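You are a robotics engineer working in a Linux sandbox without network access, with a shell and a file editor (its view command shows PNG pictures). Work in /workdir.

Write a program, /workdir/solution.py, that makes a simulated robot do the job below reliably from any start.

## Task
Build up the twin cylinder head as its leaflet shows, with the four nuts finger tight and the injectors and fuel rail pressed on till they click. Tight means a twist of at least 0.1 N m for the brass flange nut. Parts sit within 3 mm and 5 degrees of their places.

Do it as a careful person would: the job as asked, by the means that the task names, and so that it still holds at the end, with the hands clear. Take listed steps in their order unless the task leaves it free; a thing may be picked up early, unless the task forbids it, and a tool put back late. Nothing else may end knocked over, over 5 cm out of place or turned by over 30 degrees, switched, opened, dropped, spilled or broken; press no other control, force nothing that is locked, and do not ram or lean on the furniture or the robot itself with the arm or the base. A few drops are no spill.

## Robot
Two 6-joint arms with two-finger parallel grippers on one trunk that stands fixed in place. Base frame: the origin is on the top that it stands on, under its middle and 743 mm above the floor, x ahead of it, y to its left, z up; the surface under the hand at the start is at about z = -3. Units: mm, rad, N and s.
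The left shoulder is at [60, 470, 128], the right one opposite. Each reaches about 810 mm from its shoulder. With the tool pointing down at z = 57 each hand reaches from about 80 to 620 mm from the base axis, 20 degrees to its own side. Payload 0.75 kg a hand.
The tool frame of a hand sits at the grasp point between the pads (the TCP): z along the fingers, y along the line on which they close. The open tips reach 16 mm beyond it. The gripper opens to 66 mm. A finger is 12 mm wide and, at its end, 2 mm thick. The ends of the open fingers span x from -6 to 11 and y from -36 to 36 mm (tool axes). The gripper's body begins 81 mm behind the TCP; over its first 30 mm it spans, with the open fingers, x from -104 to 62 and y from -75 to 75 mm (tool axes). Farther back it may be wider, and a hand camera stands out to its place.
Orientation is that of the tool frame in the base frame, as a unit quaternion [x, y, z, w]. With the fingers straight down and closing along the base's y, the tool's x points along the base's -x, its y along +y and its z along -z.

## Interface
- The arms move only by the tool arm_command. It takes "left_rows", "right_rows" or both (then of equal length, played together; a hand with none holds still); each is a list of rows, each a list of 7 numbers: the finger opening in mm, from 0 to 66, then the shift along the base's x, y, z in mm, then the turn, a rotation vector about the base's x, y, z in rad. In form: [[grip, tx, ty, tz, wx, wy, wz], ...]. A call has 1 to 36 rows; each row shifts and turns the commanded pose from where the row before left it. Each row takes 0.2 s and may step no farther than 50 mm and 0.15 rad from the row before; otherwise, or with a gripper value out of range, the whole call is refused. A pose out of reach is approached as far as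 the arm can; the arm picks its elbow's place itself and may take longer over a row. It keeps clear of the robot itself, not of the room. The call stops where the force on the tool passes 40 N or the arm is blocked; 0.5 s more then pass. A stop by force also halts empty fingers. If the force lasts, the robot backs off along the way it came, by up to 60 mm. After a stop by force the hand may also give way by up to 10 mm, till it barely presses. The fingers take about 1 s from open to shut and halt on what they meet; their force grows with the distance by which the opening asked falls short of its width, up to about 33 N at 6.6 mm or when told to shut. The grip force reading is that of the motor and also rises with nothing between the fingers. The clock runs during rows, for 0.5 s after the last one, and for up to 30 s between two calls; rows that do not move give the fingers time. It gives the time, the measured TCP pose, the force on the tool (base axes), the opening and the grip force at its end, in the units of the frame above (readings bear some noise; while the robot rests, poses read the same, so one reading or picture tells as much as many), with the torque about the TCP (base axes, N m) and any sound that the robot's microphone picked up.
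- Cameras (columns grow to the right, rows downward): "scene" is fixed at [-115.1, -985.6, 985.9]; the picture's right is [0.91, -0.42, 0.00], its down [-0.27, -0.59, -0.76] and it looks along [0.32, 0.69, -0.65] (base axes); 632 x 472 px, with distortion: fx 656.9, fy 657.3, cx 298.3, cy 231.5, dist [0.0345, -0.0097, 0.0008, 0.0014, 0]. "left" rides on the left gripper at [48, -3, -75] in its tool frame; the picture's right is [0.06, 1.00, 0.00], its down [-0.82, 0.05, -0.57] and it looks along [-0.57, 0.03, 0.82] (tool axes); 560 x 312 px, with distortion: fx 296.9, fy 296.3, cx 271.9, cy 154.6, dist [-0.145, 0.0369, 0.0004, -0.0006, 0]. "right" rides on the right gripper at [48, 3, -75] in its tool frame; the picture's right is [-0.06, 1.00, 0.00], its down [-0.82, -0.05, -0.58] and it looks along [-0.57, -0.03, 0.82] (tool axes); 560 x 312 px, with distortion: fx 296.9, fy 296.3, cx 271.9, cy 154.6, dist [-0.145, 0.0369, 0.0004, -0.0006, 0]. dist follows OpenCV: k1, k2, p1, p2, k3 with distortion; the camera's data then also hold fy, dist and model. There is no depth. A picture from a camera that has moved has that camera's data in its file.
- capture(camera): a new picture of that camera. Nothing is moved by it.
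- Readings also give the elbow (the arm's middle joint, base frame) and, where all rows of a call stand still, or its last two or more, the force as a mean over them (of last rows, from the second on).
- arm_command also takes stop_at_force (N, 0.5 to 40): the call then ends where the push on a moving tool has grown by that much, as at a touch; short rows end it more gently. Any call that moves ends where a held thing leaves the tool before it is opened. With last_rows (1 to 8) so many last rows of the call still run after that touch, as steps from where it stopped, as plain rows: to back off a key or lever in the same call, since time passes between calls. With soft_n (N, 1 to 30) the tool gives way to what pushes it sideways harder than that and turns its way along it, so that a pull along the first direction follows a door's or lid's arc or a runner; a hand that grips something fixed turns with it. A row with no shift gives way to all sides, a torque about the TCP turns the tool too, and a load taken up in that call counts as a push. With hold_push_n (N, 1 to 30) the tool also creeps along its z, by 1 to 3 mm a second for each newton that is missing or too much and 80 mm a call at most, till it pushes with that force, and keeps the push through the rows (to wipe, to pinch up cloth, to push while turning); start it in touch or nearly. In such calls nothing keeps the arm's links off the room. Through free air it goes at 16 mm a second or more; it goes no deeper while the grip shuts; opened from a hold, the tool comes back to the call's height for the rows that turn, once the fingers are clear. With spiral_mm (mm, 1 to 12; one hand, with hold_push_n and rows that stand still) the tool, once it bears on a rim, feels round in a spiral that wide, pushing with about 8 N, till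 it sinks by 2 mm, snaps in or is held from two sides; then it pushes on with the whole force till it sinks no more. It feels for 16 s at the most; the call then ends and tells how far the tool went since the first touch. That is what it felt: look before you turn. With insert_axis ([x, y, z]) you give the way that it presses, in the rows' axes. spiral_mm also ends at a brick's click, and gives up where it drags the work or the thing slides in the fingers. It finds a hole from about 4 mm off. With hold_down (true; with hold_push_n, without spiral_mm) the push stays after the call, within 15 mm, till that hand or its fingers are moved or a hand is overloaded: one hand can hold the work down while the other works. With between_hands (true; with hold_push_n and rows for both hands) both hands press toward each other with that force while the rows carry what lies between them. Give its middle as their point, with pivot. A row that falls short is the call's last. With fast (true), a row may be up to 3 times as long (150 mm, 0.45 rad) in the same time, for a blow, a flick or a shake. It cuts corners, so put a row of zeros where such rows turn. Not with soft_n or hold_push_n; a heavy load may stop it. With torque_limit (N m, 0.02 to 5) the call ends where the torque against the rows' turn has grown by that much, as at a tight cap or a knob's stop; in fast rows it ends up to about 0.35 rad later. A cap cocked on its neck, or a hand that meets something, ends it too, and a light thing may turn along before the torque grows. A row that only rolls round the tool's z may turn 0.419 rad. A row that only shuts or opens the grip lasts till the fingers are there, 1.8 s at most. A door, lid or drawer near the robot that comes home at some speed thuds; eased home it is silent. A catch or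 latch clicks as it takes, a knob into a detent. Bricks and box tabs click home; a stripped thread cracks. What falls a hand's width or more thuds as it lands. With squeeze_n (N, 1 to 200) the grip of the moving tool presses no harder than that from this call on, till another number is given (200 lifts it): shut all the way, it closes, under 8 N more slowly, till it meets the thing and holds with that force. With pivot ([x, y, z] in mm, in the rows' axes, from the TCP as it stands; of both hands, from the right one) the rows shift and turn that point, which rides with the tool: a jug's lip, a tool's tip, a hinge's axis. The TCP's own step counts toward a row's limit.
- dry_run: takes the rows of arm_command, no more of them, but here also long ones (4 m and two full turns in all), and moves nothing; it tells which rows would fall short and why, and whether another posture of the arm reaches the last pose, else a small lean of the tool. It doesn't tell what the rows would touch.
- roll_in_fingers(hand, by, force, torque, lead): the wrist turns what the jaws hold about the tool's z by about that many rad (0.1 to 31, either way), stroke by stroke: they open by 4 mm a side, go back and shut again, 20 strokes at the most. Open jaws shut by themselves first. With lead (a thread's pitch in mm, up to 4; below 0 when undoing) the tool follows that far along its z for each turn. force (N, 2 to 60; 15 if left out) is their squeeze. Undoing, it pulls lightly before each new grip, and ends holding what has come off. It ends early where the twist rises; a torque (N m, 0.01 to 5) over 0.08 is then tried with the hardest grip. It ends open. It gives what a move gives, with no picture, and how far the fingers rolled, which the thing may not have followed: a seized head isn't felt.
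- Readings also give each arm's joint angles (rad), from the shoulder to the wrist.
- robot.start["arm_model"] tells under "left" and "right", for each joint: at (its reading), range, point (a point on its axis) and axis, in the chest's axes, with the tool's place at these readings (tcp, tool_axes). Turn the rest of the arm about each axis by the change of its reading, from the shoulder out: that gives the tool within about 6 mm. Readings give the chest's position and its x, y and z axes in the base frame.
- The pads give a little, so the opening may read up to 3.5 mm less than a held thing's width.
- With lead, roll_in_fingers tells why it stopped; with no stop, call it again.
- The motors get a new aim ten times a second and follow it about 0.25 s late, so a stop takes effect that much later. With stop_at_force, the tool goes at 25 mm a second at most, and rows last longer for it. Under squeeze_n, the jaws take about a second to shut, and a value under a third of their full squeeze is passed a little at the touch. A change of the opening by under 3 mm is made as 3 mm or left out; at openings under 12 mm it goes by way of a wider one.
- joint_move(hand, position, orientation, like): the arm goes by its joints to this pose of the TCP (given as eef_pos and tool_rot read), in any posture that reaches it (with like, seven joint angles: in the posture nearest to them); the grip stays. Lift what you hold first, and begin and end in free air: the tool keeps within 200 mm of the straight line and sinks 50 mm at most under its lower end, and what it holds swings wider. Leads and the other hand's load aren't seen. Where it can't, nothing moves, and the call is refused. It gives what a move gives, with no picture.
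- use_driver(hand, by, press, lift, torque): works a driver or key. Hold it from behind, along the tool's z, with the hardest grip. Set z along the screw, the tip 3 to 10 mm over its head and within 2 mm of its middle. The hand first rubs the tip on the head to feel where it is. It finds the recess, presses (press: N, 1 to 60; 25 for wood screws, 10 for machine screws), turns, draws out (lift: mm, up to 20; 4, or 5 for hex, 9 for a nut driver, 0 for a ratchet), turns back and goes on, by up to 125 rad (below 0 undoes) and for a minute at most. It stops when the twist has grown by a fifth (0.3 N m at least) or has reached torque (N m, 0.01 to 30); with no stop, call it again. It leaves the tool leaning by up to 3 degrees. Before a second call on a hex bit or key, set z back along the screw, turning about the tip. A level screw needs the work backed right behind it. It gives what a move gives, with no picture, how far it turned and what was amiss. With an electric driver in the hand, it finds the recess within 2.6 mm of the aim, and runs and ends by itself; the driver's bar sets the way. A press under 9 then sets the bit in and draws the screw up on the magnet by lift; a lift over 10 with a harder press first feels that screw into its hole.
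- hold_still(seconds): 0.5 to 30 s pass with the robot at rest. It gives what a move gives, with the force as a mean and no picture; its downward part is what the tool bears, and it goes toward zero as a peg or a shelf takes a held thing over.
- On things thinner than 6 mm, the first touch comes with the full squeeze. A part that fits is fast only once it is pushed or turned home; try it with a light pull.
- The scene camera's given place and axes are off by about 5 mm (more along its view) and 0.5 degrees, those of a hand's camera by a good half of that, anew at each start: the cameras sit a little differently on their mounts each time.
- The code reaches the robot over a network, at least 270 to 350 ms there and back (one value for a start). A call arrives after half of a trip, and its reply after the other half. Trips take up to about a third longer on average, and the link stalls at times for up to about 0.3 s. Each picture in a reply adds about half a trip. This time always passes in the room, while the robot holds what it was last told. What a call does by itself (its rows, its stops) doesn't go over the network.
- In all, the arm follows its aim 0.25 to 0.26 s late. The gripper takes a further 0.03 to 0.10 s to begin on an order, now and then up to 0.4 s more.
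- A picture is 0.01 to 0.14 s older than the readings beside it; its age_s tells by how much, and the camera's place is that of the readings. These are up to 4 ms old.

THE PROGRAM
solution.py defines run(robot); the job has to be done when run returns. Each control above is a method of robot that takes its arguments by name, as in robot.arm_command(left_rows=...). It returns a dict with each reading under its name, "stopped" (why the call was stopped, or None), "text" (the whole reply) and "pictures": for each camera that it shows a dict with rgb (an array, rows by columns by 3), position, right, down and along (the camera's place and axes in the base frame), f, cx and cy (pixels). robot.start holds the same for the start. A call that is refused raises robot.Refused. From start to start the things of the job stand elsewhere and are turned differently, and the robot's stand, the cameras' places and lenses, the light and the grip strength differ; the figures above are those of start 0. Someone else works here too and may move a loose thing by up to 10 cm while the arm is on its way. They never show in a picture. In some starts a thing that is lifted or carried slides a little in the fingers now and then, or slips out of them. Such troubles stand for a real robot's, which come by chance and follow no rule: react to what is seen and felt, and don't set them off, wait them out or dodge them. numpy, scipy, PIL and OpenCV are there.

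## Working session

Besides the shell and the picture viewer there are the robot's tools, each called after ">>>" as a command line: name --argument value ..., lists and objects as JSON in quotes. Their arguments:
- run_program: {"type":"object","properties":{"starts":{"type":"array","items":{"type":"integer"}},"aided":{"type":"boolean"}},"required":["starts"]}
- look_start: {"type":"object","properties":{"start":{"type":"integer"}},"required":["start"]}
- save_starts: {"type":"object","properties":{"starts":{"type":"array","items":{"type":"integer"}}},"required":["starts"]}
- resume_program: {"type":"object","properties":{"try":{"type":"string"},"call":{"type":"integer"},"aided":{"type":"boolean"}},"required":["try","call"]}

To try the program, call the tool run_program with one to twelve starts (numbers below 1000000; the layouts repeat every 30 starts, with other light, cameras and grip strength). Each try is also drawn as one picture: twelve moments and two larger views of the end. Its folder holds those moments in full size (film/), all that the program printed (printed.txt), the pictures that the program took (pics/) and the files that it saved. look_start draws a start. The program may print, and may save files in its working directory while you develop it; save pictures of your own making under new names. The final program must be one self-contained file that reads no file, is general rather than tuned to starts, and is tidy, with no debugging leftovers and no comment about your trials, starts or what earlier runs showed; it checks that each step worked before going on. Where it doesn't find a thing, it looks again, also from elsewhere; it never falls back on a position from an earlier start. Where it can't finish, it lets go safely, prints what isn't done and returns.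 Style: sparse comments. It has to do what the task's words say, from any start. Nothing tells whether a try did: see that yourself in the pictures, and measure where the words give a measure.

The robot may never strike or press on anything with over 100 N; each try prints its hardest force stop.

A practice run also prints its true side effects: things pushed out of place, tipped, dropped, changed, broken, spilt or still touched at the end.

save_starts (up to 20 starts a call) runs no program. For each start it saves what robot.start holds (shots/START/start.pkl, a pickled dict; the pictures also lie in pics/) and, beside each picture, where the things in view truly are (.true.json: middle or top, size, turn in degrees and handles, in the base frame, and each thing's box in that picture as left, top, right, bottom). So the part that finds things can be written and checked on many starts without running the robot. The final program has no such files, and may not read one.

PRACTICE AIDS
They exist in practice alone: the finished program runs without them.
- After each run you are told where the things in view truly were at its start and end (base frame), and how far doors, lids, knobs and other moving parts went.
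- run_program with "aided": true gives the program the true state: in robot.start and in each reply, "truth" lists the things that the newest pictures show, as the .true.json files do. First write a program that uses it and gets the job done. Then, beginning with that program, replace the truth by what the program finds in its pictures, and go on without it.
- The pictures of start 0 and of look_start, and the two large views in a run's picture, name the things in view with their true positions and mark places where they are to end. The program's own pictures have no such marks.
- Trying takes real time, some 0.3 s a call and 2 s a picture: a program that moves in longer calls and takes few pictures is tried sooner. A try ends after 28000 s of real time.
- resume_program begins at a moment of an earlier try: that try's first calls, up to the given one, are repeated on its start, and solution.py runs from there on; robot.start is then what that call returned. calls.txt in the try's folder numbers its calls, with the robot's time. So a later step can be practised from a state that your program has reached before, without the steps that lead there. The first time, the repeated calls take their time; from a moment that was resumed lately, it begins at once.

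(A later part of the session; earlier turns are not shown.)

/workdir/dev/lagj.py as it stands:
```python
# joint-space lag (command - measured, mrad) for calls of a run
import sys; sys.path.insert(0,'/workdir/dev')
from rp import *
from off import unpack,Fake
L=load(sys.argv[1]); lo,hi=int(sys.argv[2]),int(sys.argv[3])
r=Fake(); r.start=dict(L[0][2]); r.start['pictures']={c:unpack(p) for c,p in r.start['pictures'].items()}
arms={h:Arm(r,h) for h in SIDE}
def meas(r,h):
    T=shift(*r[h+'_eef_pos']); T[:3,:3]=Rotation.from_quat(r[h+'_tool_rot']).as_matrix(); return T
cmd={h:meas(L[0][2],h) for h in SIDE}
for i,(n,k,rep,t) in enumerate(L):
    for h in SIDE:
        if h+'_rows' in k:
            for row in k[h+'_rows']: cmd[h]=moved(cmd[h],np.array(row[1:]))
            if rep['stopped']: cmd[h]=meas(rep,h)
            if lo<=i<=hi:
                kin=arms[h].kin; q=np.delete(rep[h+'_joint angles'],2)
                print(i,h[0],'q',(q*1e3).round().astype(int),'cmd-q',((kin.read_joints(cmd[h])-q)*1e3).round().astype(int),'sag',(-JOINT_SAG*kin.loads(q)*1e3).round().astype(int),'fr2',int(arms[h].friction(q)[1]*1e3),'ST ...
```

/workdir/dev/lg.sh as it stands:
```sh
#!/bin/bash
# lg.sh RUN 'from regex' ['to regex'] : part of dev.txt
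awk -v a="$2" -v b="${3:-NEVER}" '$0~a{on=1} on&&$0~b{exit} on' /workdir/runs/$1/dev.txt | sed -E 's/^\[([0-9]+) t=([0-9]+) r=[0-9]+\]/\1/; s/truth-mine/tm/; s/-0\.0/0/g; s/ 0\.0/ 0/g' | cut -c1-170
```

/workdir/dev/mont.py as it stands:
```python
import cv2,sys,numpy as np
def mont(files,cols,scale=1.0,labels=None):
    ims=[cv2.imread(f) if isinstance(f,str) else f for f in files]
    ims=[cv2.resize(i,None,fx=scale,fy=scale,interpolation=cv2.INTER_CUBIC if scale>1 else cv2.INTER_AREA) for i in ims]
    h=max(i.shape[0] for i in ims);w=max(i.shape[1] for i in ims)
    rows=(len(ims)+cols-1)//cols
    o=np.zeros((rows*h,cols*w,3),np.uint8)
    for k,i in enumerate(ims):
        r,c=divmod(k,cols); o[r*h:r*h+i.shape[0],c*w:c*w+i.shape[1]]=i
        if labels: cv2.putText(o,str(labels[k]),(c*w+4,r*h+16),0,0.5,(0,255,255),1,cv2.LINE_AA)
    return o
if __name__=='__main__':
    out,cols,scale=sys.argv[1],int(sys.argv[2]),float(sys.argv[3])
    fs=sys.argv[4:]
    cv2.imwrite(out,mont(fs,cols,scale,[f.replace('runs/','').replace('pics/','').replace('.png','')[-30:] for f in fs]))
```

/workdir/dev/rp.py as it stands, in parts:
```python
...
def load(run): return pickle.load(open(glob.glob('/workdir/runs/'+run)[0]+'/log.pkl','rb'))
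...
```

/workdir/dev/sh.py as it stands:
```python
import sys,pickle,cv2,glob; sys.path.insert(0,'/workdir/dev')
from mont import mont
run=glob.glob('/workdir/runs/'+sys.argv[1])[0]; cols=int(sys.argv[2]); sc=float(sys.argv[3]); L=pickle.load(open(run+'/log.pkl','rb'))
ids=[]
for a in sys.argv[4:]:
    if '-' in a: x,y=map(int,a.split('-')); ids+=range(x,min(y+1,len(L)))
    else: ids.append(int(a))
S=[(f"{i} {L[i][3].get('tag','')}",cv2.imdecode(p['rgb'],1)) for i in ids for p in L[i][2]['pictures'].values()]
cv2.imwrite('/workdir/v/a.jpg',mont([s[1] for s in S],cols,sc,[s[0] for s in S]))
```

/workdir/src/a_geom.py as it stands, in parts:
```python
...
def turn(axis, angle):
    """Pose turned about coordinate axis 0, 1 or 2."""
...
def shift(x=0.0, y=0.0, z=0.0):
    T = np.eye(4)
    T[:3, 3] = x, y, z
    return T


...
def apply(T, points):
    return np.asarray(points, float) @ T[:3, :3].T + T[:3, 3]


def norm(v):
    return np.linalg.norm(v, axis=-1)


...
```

View /workdir/v/a.jpg

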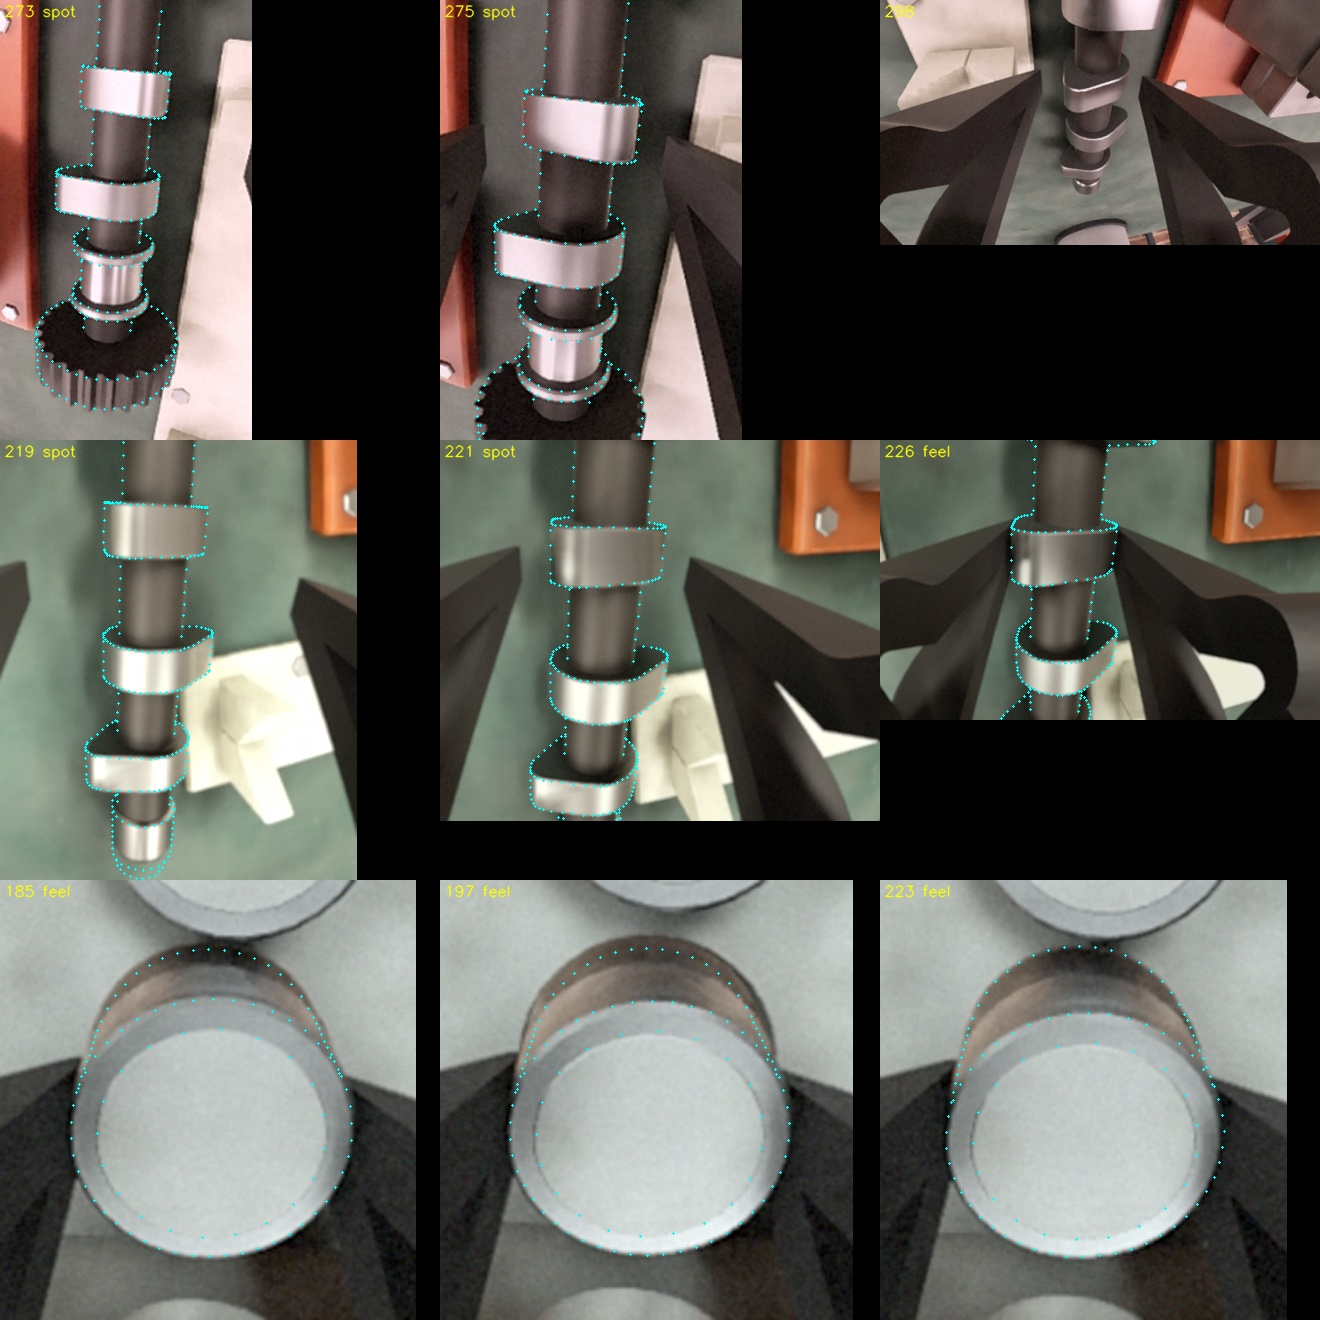

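```bash
cd /workdir && python3 dev/lagj.py 020_start5 222 233; python3 dev/lagj.py 020_start5 264 268;  ls runs/020_start5/film runs/020_start29/film | tr '\n' ' '; cat dev/setup1.py | head -20; python3 dev/sh.py 020_start29 3 0.8 273 296 301-309
```

```text
222 l q [ 457  688 1182  347 1312 1749] cmd-q [ -2 -30  -2  15  -4 -17] sag [  0 -29  -4   3   0   0] fr2 19 
223 l q [ 469  702 1216  351 1260 1745] cmd-q [ -1  17  -9  18  -1 -20] sag [  0 -29  -4   3   0   0] fr2 19 
224 l q [ 469  705 1218  351 1258 1745] cmd-q [ -1  15 -11  18  -3 -20] sag [  0 -29  -4   3   0   0] fr2 19 
225 l q [ 468  705 1220  354 1255 1735] cmd-q [  0  15 -13  15   0 -10] sag [  0 -29  -4   3   0   0] fr2 19 
227 l q [ 471  705 1190  337 1319 1765] cmd-q [ -3 -63 -26  26   7 -17] sag [  0 -29  -4   3   0   0] fr2 19 
228 l q [ 475  703 1208  332 1382 1772] cmd-q [ 0  0  0 -1  2 -1] sag [  0 -29  -4   3   1   0] fr2 19 STOP
229 l q [ 475  703 1208  332 1381 1773] cmd-q [  0 -10  -1   0   2  -2] sag [  0 -29  -4   3   1   0] fr2 19 
230 l q [ 476  703 1175  326 1436 1812] cmd-q [ -1 -61  -5   2   7 -17] sag [  0 -29  -4   3   1   0] fr2 19 
231 l q [ 454  785 1016  368 1501 1803] cmd-q [ -1  -3 -12  12  12 -16] sag [  0 -30  -4   3   1   0] fr2 20 
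232 l q [ 447  801 1035  384 1468 1758] cmd-q [  5   1  13   8 -11 -11] sag [  0 -30  -4   4   1   0] fr2 20 
233 l q [ 447  801 1056  387 1442 1751] cmd-q [12  9  6  1 -8 -4] sag [  0 -30  -4   4   1   0] fr2 20 
264 l q [  550   880   866   147  1587 -1244] cmd-q [  3 -33  24   2 -11 -11] sag [  0 -31  -4   1   1   0] fr2 20 
266 l q [  550   880   799   145  1672 -1230] cmd-q [  3 -58  23   7 -10  -9] sag [  0 -31  -4   1   1   0] fr2 20 
267 l q [  557   862   904   159  1681 -1255] cmd-q [-2 -2  3  2 -3  2] sag [  0 -31  -4   2   1   0] fr2 20 STOP
268 l q [  557   866   890   159  1688 -1248] cmd-q [ -2 -18  17   3 -10  -5] sag [  0 -31  -4   2   1   0] fr2 20 
runs/020_start29/film: 00_0s.png 01_25s.png 02_52s.png 03_83s.png 04_107s.png 05_142s.png 06_203s.png 07_253s.png 08_321s.png 09_399s.png 10_495s.png 11_587s.png  runs/020_start5/film: 00_0s.png 01_26s.png 02_52s.png 03_73s.png 04_102s.png 05_128s.png 06_189s.png 07_240s.png 08_310s.png 09_363s.png 10_460s.png 11_559s.png SURVEY=[(1.2,560,.55),(0.8,570,.6),(0.35,570,.6),(-0.1,560,.55),(-0.3,400,.55),(0.25,400,.55),(0.8,400,.55),(1.33,400,.55),(1.45,290,.4),(0.65,290,.4),(-0.15,290,.4)]
VIEWS=[(2.6,.6,0),(1.5,.3,-.3),(1.5,.7,.3),(0,.5,0),(0,-.1,.3),(0,0.1,-.3),(-1.5,.2,.2),(-1.5,.7,-.2)]
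def go(a,T,**k):
    q=a.kin.solve(T)
    if q is None: D('unreach'); return False
    a.follow(a.swing(q),**k); return True
def park(a,roll=0): go(a,a.posture(a.around(0.2,280,330),roll,.2))
def setup(robot):
    arms=[Arm(robot,h) for h in SIDE]; head=Head(); pics={}
    for a in arms: pics[a]=[Picture(robot.start['pictures'][a.hand],a.kin)]
    park(arms[1],1.5)
    for a in arms:
        for h,r,l in (SURVEY if a is arms[0] else SURVEY[::-1]):
            if go(a,a.posture(a.around(h,r,330),2.85,l)): pics[a].append(a.look()); TAG('survey')
        head.tips[a.kin]=(pics[a][0],finger_tips(pics[a]))
        D([len(p.marks) if head.observe(p,True) else 0 for p in pics[a]])
        if head.state is None: D('NO HEAD'); park(a,0); continue
        head.adjust(4); D(head.state)
        c=head.at(-10)[:3,3]
        go(a,a.posture(a.around(1.0,400,330),2.85,.3))
```

View /workdir/v/a.jpg

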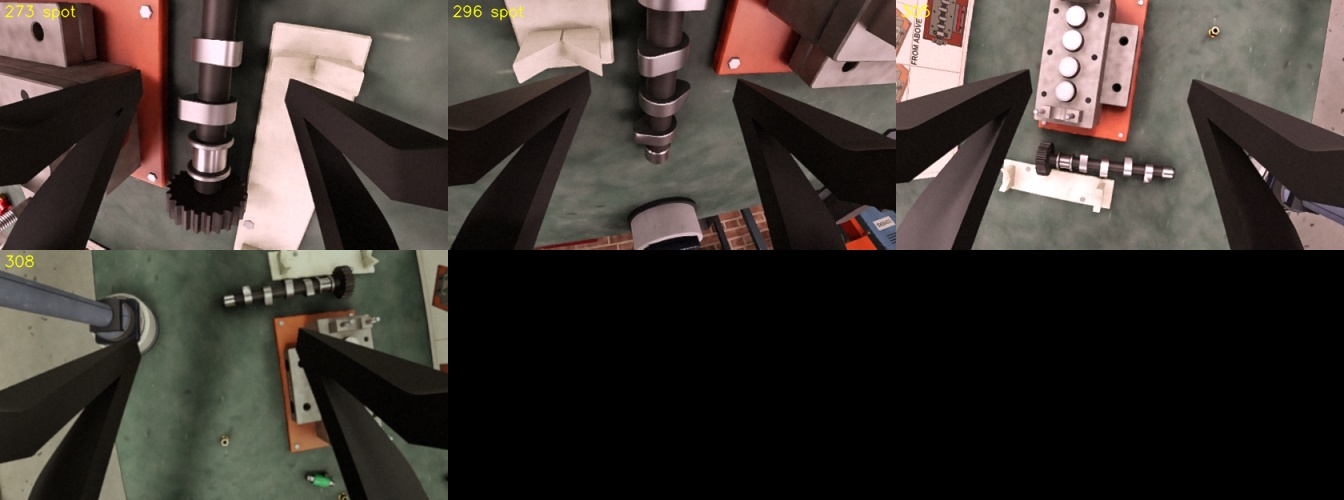

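```bash
cd /workdir && python3 - <<'EOF'
import sys; sys.path.insert(0,'/workdir/dev')
from rp import *
L=load('020_start5')
for i in 228,247,267,286:
    n,k,r,t=L[i]; print(i,np.cumsum(np.array(k['left_rows'])[:6,1:4],0).round().tolist(),L[i-1][2]['t'],r['t'],L[i-1][2]['left_joint angles'],r['left_joint angles'])
print(L[228][2]['text'][:900])
EOF
for s in 2 12 17 1; do grep HEAD runs/020_start$s/dev.txt; dev/lg.sh 020_start$s 'install cam' 'install cap' | head -9| cut -c1-140; done; grep HEAD runs/020_start5/dev.txt
```

```text
228 [[-4.0, 2.0, -6.0], [-8.0, 4.0, 7.0], [-17.0, 8.0, 33.0], [-28.0, 13.0, 58.0], [-39.0, 19.0, 83.0], [-52.0, 26.0, 106.0]] 436.1 438.0 [0.471, 0.705, 0.0, 1.19, 0.337, 1.319, 1.765] [0.475, 0.703, 0.0, 1.208, 0.332, 1.382, 1.772]
247 [[-3.0, 2.0, -5.0], [-9.0, 4.0, 8.0], [-20.0, 10.0, 34.0], [-34.0, 16.0, 59.0], [-48.0, 23.0, 83.0], [-63.0, 31.0, 106.0]] 471.4 473.3 [0.468, 0.801, 0.0, 1.005, 0.361, 1.501, -1.344] [0.471, 0.794, 0.0, 1.073, 0.375, 1.532, -1.349]
267 [[-3.0, 2.0, -5.0], [-8.0, 5.0, 9.0], [-21.0, 13.0, 35.0], [-35.0, 22.0, 59.0], [-51.0, 31.0, 82.0], [-68.0, 42.0, 103.0]] 503.9 505.7 [0.55, 0.88, 0.0, 0.799, 0.145, 1.672, -1.23] [0.557, 0.862, 0.0, 0.904, 0.159, 1.681, -1.255]
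286 [[-4.0, 2.0, -6.0], [-9.0, 4.0, 8.0], [-20.0, 9.0, 35.0], [-32.0, 15.0, 61.0], [-45.0, 22.0, 85.0], [-60.0, 29.0, 109.0]] 538.5 540.3 [0.463, 0.775, 0.0, 1.077, 0.351, 1.443, 1.777] [0.464, 0.771, 0.0, 1.114, 0.365, 1.504, 1.772]
t: 438.0
left_eef_pos: [471.4, 186.7, 30.9]
left_tool_rot: [-0.628, 0.758, -0.001, -0.176]
left_force: [1.1, -0.3, -4.6]
left_moment: [-0.07, 0.19, -0.22]
left_finger_gap: 34.2
left_grasp_force: 33.3
left_joint angles: [0.475, 0.703, 0.0, 1.208, 0.332, 1.382, 1.772]
left_elbow: [273.1, 360.0, 317.9]
right_eef_pos: [332.4, -420.8, 328.3]
right_tool_rot: [-0.076, 0.992, -0.021, 0.093]
right_force: [-0.4, -0.2, -1.6]
right_moment: [0.03, -0.04, 0.03]
right_finger_gap: 66.0
right_grasp_force: 0.1
right_joint angles: [0.229, -0.34, 0.0, 1.593, -0.07, 1.71, 0.058]
right_elbow: [17.0, -479.9, 431.0]
left joints allow a turn about the tool's z of: [4.712, -1.222]
chest position: [-0.1, -0.0, 128.1]
chest axes: [[1.0, 0.0, -0.0001], [0.0, 1.0, 0.0], [0.0001, 0.0, 1.0]]
stops so far: 1
stopped in row 5 (left hand): the arm was blocked; the commanded pose is now the measured one
[82 t=144 r=150] HEAD [330.4 40.6 69.2 -5.7 97.9] pics 28 missing [0, 0, 0, 0, 0, 0]
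166 == install camshaft 0
166 plan left cost 4 grip 3 from [433.2 171.3 13.5] SEAT
168  spot 0.35 [-0.5 0.3 1.1] z -1.3 tm [4.3 11.4 1.5] tilt 11 yaw -92.0
170  spot 0.15 [0.6 -0.4 0.8] z -0.3 tm [3.7 11.8 0.7] tilt 11 yaw -92.0
176  feel 0.14 alt 0.15 gap 0.4 [0.2 0 -1.0][0 0.3 0.1] at [92.2 130.5 -56.0] tm [3.6 12.1 0.3] tilt 11 yaw -92.0
179  feel 0.20 alt 0.20 gap 0.4 [0.1 0.2 -0.8][0.3 0.2 0.2] at [2.5 -0.7 70.6] tm [5.1 11.1 0.6] tilt 1 yaw -95.0
184  feel 0.22 alt 0.22 gap 0.4 [0.0 0.4 -0.5][1.0 -0.2 0.3] at [-1.7 0.2 38.7] tm [5.9 10.9 0.9] tilt 1 yaw -96.0
186  feel 0.24 alt 0.22 gap 0.4 [0 0.5 -0.5][1.3 -0.1 0.3] at [-2.3 0.1 33.2] tm [5.5 10.9 1.2] tilt 1 yaw -95.0
188  feel 0.21 alt 0.24 gap 0.4 [-0.1 0.5 -0.3][1.5 0 0.3] at [-1.3 1.7 27.5] tm [6.4 10.4 0.8] tilt 1 yaw -95.0
[98 t=192 r=190] HEAD [343.1 2.2 77.0 -0.8 102.3] pics 35 missing [0, 0, 0, 0, 0, 0]
187 == install camshaft 0
187 plan left cost 2 grip 9 from [527.0 342.9 17.6] SEAT
190  spot 0.50 [0.5 0.4 0.5] z 0.8 tm [6.5 -1.3 -0.1] tilt 9 yaw -87.0
192  spot 0.49 [0.1 -0.2 0.5] z 1.2 tm [6.4 -1.1 -0.6] tilt 9 yaw -87.0
197  feel 0.37 alt 0.49 gap 0.7 [-0.6 0 0.8][0 0.2 0.1] at [177.3 323.2 -58.3] tm [7.0 -1.3 -0.3] tilt 10 yaw -87.0
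200  feel 0.36 alt 0.37 gap 0.7 [-0.6 0 0.9][-0.1 0.2 0.1] at [3.4 1.9 74.3] tm [0.3 2.1 -0.1] tilt 1 yaw -91.0
206  feel 0.34 alt 0.37 gap 0.7 [-0.6 0.1 1.0][-0.3 0.2 0.1] at [1.1 -0.5 37.2] tm [-0.3 2.5 -0.2] tilt 1 yaw -92.0
208  feel 0.33 alt 0.36 gap 0.7 [-0.7 0.1 1.1][-0.5 0.4 0] at [1.0 -0.4 30.9] tm [-0.3 2.4 -0.7] tilt 1 yaw -92.0
210  feel 0.35 alt 0.38 gap 0.7 [-0.8 0.1 1.1][-0.6 0.6 0.1] at [0.4 -1.1 28.8] tm [0.3 2.1 -0.5] tilt 1 yaw -92.0
[82 t=150 r=169] HEAD [299.1 -55.5 73.4 -3.7 92.3] pics 28 missing [0, 0, 0, 0, 0, 0]
173 == install camshaft 0
173 plan left cost 4 grip 9 from [346.7 166.4 35.4] SEAT
175  spot 0.52 [0.4 -0.2 1.4] z 9.0 tm [12.9 3.9 -1.8] tilt 0 yaw 177.0
177  spot 0.52 [-0.4 -0.1 0.2] z 8.7 tm [13.2 3.9 -1.9] tilt 0 yaw 177.0
181  feel 0.45 alt 0.52 gap 0.4 [-0.2 0.1 0.1][0.1 0 0.2] at [23.3 242.8 -39.5] tm [13.3 4.1 -2.0] tilt 0 yaw 177.0
184  feel 0.46 alt 0.52 gap 0.4 [-0.1 0.1 0.2][0.3 0 0.1] at [0.8 -4.0 65.1] tm [7.7 10.7 0.1] tilt 2 yaw -94.0
189  feel 0.46 alt 0.52 gap 0.4 [-0.2 0.1 0.3][0.4 0 0.2] at [0.8 2.3 38.7] tm [7.3 9.9 -0.1] tilt 1 yaw -93.0
191  feel 0.54 alt 0.54 gap 0.4 [0.1 0.2 0.3][0.4 -2.9 0.2] at [0.4 2.5 32.9] tm [7.7 10.7 -0.4] tilt 3 yaw -93.0
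193  feel 0.52 alt 0.52 gap 0.4 [0.2 0.2 0.2][0.4 -3.3 0.1] at [0.4 2.5 33.1] tm [7.7 9.8 -0.5] tilt 3 yaw -93.0
[82 t=155 r=163] HEAD [330.7 48.4 65.9 -7.2 93.2] pics 28 missing [0, 0, 0, 0, 0, 0]
278 == install camshaft 0
278 plan left cost 4 grip 9 from [391.2 266.8 28.0] SEAT
280  spot 0.51 [1.2 -0.5 0.2] z 8.2 tm [3.6 2.7 -0.1] tilt 0 yaw 173.0
282  spot 0.52 [0 0.2 -0.2] z 8.3 tm [3.6 2.5 0.1] tilt 0 yaw 173.0
285  feel 0.37 alt 0.52 gap 0.5 [-1.0 0.1 -0.8][0.1 0.1 0.3] at [24.1 240.6 -40.7] tm [3.4 2.4 0.1] tilt 0 yaw 173.0
288  feel 0.33 alt 0.31 gap 0.5 [-0.6 0.1 -0.7][0 0.4 0.2] at [3.7 -2.2 71.7] tm [-0.2 7.5 0] tilt 1 yaw -97.0
295  feel 0.31 alt 0.26 gap 0.5 [-0.5 0 -0.8][-0.1 0.5 0.3] at [0.2 0.6 41.0] tm [-0.5 7.5 0] tilt 1 yaw -97.0
297  feel 0.31 alt 0.28 gap 0.5 [-0.4 0 -0.9][0 0.2 0.3] at [0.2 -0.4 38.5] tm [-0.4 8.4 0.3] tilt 1 yaw -97.0
299  feel 0.31 alt 0.31 gap 0.5 [0.2 0 -1.6][-0.2 -1.7 0.1] at [0.7 -1.8 36.6] tm [-0.6 8.7 -0.2] tilt 2 yaw -97.0
[82 t=148 r=169] HEAD [334.9 41.0 83.8 -0.2 106.5] pics 29 missing [0, 0, 0, 0, 0, 0]
```

```bash
cd /workdir/dev && cat > /tmp/t1.py <<'EOF'
import sys; sys.path.insert(0,'/workdir/dev')
from off import *
for s in range(30):
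    F=pickle.load(open(f'/tmp/world{s}.pkl','rb')); c=pickle.load(open(f'/workdir/cache/{s}.pkl','rb')); st=c['state']; k=st[4]
    T=F[1][0][1]; p=apply(T,np.array([-30*k,0,0])); H=shift(*st[:3])@turn(2,st[3]); h=apply(H,np.array([0,30*k,0]))
    way=p[:2]-[60,470]; ang=(np.degrees(np.arctan2(T[1,0],T[0,0])-np.arctan2(way[1],way[0]))+180)%360-180
    print(s,f'k {k:.2f} cam',p.round(),f'reach L {norm(way):.0f} R {norm(p[:2]-[60,-470]):.0f} ang {ang:.0f} | head L {norm(h[:2]-[60,470]):.0f} R {norm(h[:2]-[60,-470]):.0f}')
EOF
python3 /tmp/t1.py; for s in 30 42 55 72 85 1025; do ls -d ../runs/*start$s ../shots/$s 2>/dev/null; done; ls ../shots | tr '\n' ' '; cat ../shots/0/pics/*scene.true.json 2>/dev/null | head -c 1200
```

```text
0 k 0.95 cam [321. 268.  18.] reach L 331 R 783 ang -146 | head L 577 R 546
1 k 0.93 cam [409. 265.  28.] reach L 405 R 814 ang -157 | head L 480 R 611
2 k 0.98 cam [434. 187.  14.] reach L 469 R 756 ang -55 | head L 485 R 606
3 k 1.05 cam [421. 152.  20.] reach L 481 R 719 ang -145 | head L 541 R 572
4 k 1.02 cam [285. 152.  22.] reach L 389 R 662 ang -126 | head L 523 R 546
5 k 1.07 cam [487. 166.  24.] reach L 524 R 766 ang 119 | head L 483 R 609
6 k 1.01 cam [204.  39.  15.] reach L 454 R 529 ang -61 | head L 582 R 529
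7 k 1.07 cam [476. 283.  19.] reach L 456 R 860 ang 108 | head L 472 R 627
8 k 0.95 cam [377.  92.  30.] reach L 494 R 645 ang -126 | head L 643 R 460
9 k 0.96 cam [394. 116.  37.] reach L 487 R 674 ang -127 | head L 635 R 493
10 k 0.94 cam [368. 117.  31.] reach L 469 R 663 ang -125 | head L 619 R 479
11 k 1.03 cam [392. 100.  31.] reach L 497 R 660 ang -129 | head L 637 R 475
12 k 1.02 cam [524. 364.  20.] reach L 477 R 954 ang -73 | head L 521 R 579
13 k 0.93 cam [476. 114.  13.] reach L 547 R 717 ang 131 | head L 652 R 437
14 k 0.96 cam [276.  37.  21.] reach L 484 R 551 ang 62 | head L 633 R 462
15 k 0.99 cam [311.  41.  19.] reach L 497 R 570 ang -96 | head L 650 R 467
16 k 1.05 cam [430. 268.  40.] reach L 422 R 826 ang -153 | head L 504 R 629
17 k 0.92 cam [363. 165.  36.] reach L 430 R 704 ang -139 | head L 553 R 503
18 k 0.94 cam [413. 208.  35.] reach L 440 R 764 ang -144 | head L 547 R 569
19 k 0.97 cam [398. 338.  18.] reach L 363 R 876 ang 110 | head L 501 R 576
20 k 1.01 cam [350. 208.  30.] reach L 391 R 737 ang -133 | head L 550 R 553
21 k 0.96 cam [451. 302.  21.] reach L 426 R 866 ang -60 | head L 508 R 619
22 k 1.03 cam [434. 174.  21.] reach L 477 R 744 ang 159 | head L 566 R 557
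23 k 0.94 cam [290. 248.  19.] reach L 320 R 754 ang 58 | head L 462 R 625
24 k 0.92 cam [351. 175.  35.] reach L 414 R 708 ang -140 | head L 534 R 506
25 k 0.93 cam [430. 286.  34.] reach L 413 R 841 ang -156 | head L 491 R 643
26 k 0.94 cam [445. 152.  17.] reach L 499 R 731 ang -50 | head L 461 R 655
27 k 0.97 cam [372.  92.  35.] reach L 490 R 643 ang -128 | head L 635 R 453
28 k 1.02 cam [147. 217.  21.] reach L 267 R 693 ang -149 | head L 606 R 465
29 k 0.92 cam [298.  59.  17.] reach L 475 R 580 ang -112 | head L 628 R 501
../shots/30
../runs/006_start42
../shots/55
../runs/008_start72
../shots/85
../shots/1025
0 1 10 1025 11 12 13 14 15 16 17 18 19 2 20 21 22 23 24 25 26 27 28 29 3 30 4 5 55 6 7 8 85 9 {"time_s": 0.0, "things": [{"name": "shimmed tappet", "centre": [328.0, 348.0, 9.0], "size": [31.0, 31.0, 25.0], "yaw": -4.0, "tilt": 0, "foot_top_z": [-3.0, 21.0], "box": [229, 158, 242, 173]}, {"name": "shimmed tappet", "centre": [476.0, 69.0, 9.0], "size": [31.0, 31.0, 25.0], "yaw": 150.0, "tilt": 0, "foot_top_z": [-3.0, 21.0], "box": [329, 207, 343, 221]}, {"name": "shimmed tappet", "centre": [204.0, 48.0, 9.0], "size": [31.0, 31.0, 25.0], "yaw": 57.0, "tilt": 0, "foot_top_z": [-3.0, 21.0], "box": [224, 242, 230, 258]}, {"name": "shimmed tappet", "centre": [554.0, -4.0, 9.0], "size": [31.0, 31.0, 25.0], "yaw": 99.0, "tilt": 0, "foot_top_z": [-3.0, 21.0], "box": [373, 215, 387, 231]}, {"name": "camshaft", "centre": [310.0, 269.0, 18.0], "size": [244.0, 60.0, 60.0], "yaw": 177.0, "tilt": 9, "foot_top_z": [-25.0, 62.0], "box": [192, 157, 286, 198]}, {"name": "cam bearing cap", "centre": [432.0, -459.0, 6.0], "size": [18.0, 62.0, 18.0], "yaw": 152.0, "tilt": 0, "foot_top_z": [-3.0, 15.0], "box": [442, 374, 456, 408]}, {"name": "cam bearing cap", "centre": [507.0, -66.0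, 6.0], "size": [18.0, 62.0, 18.0], "yaw": 95.0, "tilt": 0, "foot_top_z": [-3.0, 15.0], "box": [364, 237, 388, 254]
```

```bash
cd /workdir && python3 - <<'EOF'
import json,glob
for s in 0,30,25,55,85,5,1025:
    d=json.load(open(glob.glob(f'shots/{s}/pics/*scene.true.json')[0]))
    print(s,[(t['centre'],t['size'],t['yaw'],t['tilt']) for t in d['things'] if t['name'] in('camshaft','fuel rail')])
EOF
sed -n 215,339p src/b_pic.py
```

```text
0 [([310.0, 269.0, 18.0], [244.0, 60.0, 60.0], 177.0, 9), ([513.0, -175.0, 7.0], [134.0, 21.0, 27.0], -32.0, 97)]
30 [([310.0, 269.0, 18.0], [244.0, 60.0, 60.0], 177.0, 9), ([513.0, -175.0, 7.0], [134.0, 21.0, 27.0], -32.0, 97)]
25 [([415.0, 292.0, 33.0], [239.0, 59.0, 59.0], 178.0, 0), ([151.0, -152.0, 6.0], [131.0, 21.0, 26.0], -155.0, 97)]
55 [([415.0, 292.0, 33.0], [239.0, 59.0, 59.0], 178.0, 0), ([151.0, -152.0, 6.0], [131.0, 21.0, 26.0], -155.0, 97)]
85 [([415.0, 292.0, 33.0], [239.0, 59.0, 59.0], 178.0, 0), ([151.0, -152.0, 6.0], [131.0, 21.0, 26.0], -155.0, 97)]
5 [([491.0, 173.0, 21.0], [274.0, 67.0, 67.0], 83.0, 13), ([106.0, -201.0, 8.0], [150.0, 24.0, 30.0], 75.0, 97)]
1025 [([491.0, 173.0, 21.0], [274.0, 67.0, 67.0], 83.0, 13), ([106.0, -201.0, 8.0], [150.0, 24.0, 30.0], 75.0, 97)]

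    @property
    def bench(self):
        return self.state[2] - DECK_HEIGHT * self.size

    def at(self, x=0.0, y=0.0, z=0.0):
        return self.pose @ shift(*(self.size * np.array([x, y, z])))

    def match(self, picture):
        """Look for the pattern of the deck's holes anywhere in a picture: (rough state, mark pixels)."""
        found = []
        for outline in picture.dark_spots():
            flat = picture.hit(outline, DECK_HEIGHT - 5)
            width = np.sqrt(cv2.contourArea(flat[:, :2].astype(np.float32)) / np.pi)
            if 2.3 < width < 8 and norm(flat[0] - picture.eye) < 600:
                found.append(outline.mean(0))
        if len(found) < 5:
            return None
        found = np.array(found)
        seen = np.array([picture.hit(found, DECK_HEIGHT - 5 + z)[:, :2] @ [1, 1j] for z in MARKS[:, 2]])
        model = MARKS[:, :2] @ [1, 1j]
        best = (0, None, None, None)
        for i, k in itertools.combinations(range(6), 2):
            factor = (seen[0][:, None] - seen[0]) / (model[i] - model[k])
            for a, b in np.argwhere((np.abs(np.abs(factor) - 1) < 0.2) & (np.abs(np.angle(factor)) < 0.7)):
                origin = seen[0, a] - factor[a, b] * model[i]
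                if self.state is not None and abs(origin - self.state[:2] @ [1, 1j]) > 34:
                    continue
                miss = np.abs((origin + factor[a, b] * model)[:, None] - seen)
                score = np.maximum(0, 1 - (miss.min(1) / 6) ** 2).sum()
                if score > best[0]:
                    best = (score, origin, factor[a, b], miss)
        score, origin, factor, miss = best
        if score < (5.2 if self.state is None else 4.2):
            return None
        state = np.array([origin.real, origin.imag, DECK_HEIGHT - 5, np.angle(factor), abs(factor)])
        return state, {m: found[miss[m].argmin()] for m in range(len(MARKS)) if miss[m].min() < 6}

    def observe(self, picture, search=False):
        """Measure the marks in a picture; without search only where they are expected."""
        state, starts = self.state, dict.fromkeys(range(len(MARKS)))
        if search:
            state, starts = self.match(picture) or (state, {})
        marks = []
        for m, start in starts.items():
            T = shift(*state[:3]) @ turn(2, state[3]) @ shift(*(MARKS[m] * state[4]))
            uv = picture.hole_centre(T, MARK_RADII[m] * state[4], start)
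            if uv is not None:
                marks.append((m, uv))
        if len(marks) < (4 if search else 1):
            return False
        picture.marks = marks
        if self.state is None:
            self.state = state
        if picture not in self.pictures:
            self.pictures.append(picture)
        return True

    def linearise(self, picture):
        """Pixel misses of a picture's marks, and how they change with the head's state and the arm's errors."""
        _, camera, twists = picture.kin.true_poses(picture.q, True)
        points = apply(self.pose, MARKS[[m for m, _ in picture.marks]] * self.size)
        local = apply(inv(camera), points)
        uv = picture.pixels(local)
        slope = np.stack([picture.pixels(local + 1e-3 * row) - uv for row in camera[:3, :3]], -1) / 1e-3
        offsets = points - self.state[:3]
        by_head = np.stack(np.broadcast_arrays(EX, EY, EZ, np.cross(EZ, offsets), offsets / self.size), -1)
        by_arm = -(twists[:, :3] + np.cross(twists[:, 3:], points[:, None])).transpose(0, 2, 1)
        miss = np.array([seen for _, seen in picture.marks]) - uv
        return miss.ravel(), (slope @ by_head).reshape(-1, 5), (slope @ by_arm).reshape(-1, len(twists))

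    def recheck(self, pictures):
        """Measure all marks where they are now expected, and forget pictures that don't agree with the rest."""
        for limit in 6, 3, 2:
            self.pictures = [p for p in self.pictures if np.median(np.abs(self.linearise(p)[0])) < limit]
            self.adjust(3)
            if limit == 3:
                for picture in pictures:
                    picture.update()
                    self.observe(picture)
        for picture in pictures:
            picture.update()
            picture.mask_fingers()

    def adjust(self, rounds=2):
        """Bundle adjustment over all pictures of the head."""
        kins = list(self.tips)
        n = len(kins[0].spread)
        spread = np.concatenate([[200, 200, 10, 1, 0.1]] + [k.spread for k in kins])
        for left in range(rounds - 1, -1, -1):
            value = np.concatenate([[0, 0, self.bench + 5, 0, self.size - 1]] + [k.error for k in kins])
            normal, pull = np.diag(spread ** -2.0), -value / spread ** 2
            for picture in self.pictures:
                miss, by_head, by_arm = self.linearise(picture)
                cols = np.r_[0:5, 5 + n * kins.index(picture.kin) + np.arange(n)]
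                joints = by_arm[:, picture.kin.joint_rows] * 6e-4  # the encoders' steps
                rest = miss
                for _ in range(2):
                    noise = 0.04 + np.repeat(norm(rest.reshape(-1, 2)) ** 2, 2) * 0.2 / 9 ** left
                    weight = np.linalg.inv(np.diag(noise) + joints @ joints.T)
                    rest = noise * (weight @ miss)
                picture.slack = np.clip(6e-4 * joints.T @ weight @ miss, -.002, .002)
                J = np.c_[by_head, by_arm]
                normal[np.ix_(cols, cols)] += J.T @ weight @ J
                pull[cols] += J.T @ weight @ miss
            for number, kin in enumerate(kins):
                picture, tips = self.tips[kin]
                tool, camera, twists = kin.true_poses(picture.q, True)
                cols = kin.tool_at + np.arange(6)
                for tip, seen in tips:
                    point = apply(tool, tip)
                    uv = picture.pixels(apply(inv(camera), point))
                    drift = twists[cols, :3] + np.cross(twists[cols, 3:], point)
                    J = (picture.pixels(apply(inv(camera), point - 1e-5 * drift)) - uv).T / 1e-5
                    at = 5 + n * number + cols
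                    normal[np.ix_(at, at)] += J.T @ J / 0.3 ** 2
                    pull[at] += J.T @ (seen - uv) / 0.3 ** 2
            step = spread * np.linalg.solve(normal * np.outer(spread, spread), pull * spread)
            self.state = self.state + step[:5]
            for number, kin in enumerate(kins):
                kin.error = kin.error + step[5 + n * number:][:n]
        for picture in self.pictures:
            picture.update()
```

```bash
cd /workdir && wc -l src/*.py dev/*.py && ls runs | tail -20
```

```text
   198 src/a_geom.py
   339 src/b_pic.py
   152 src/c_arm.py
   181 src/d_shape.py
   170 src/e_parts.py
   105 src/f_find.py
   162 src/g_room.py
   458 src/h_job.py
   114 dev/base.py
     7 dev/build.py
     5 dev/cache.py
    54 dev/cal1.py
    43 dev/cal2.py
     8 dev/crop.py
    62 dev/e1.py
    13 dev/e2.py
    57 dev/e3.py
   111 dev/e4.py
     4 dev/ed.py
    35 dev/fitshape.py
    35 dev/fric.py
    44 dev/full.py
     7 dev/heads.py
    48 dev/ikfit.py
    12 dev/lag.py
    18 dev/lagj.py
    15 dev/mont.py
    50 dev/off.py
    30 dev/rp.py
    42 dev/setup1.py
     9 dev/sh.py
    47 dev/shapes.py
     6 dev/show.py
  1765 dev/sol.py
    31 dev/sv.py
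    15 dev/tfind.py
    28 dev/tplan.py
    10 dev/truth.py
    10 dev/vfind.py
    22 dev/why.py
    26 dev/wrap.py
    47 dev/xp.py
  4595 total
016_start26
016_start27
016_start28
016_start29
017_start12
017_start19
018_start1
018_start17
018_start19
018_start23
019_start12
019_start2
019_start29
019_start5
020_start1
020_start12
020_start17
020_start2
020_start29
020_start5
```

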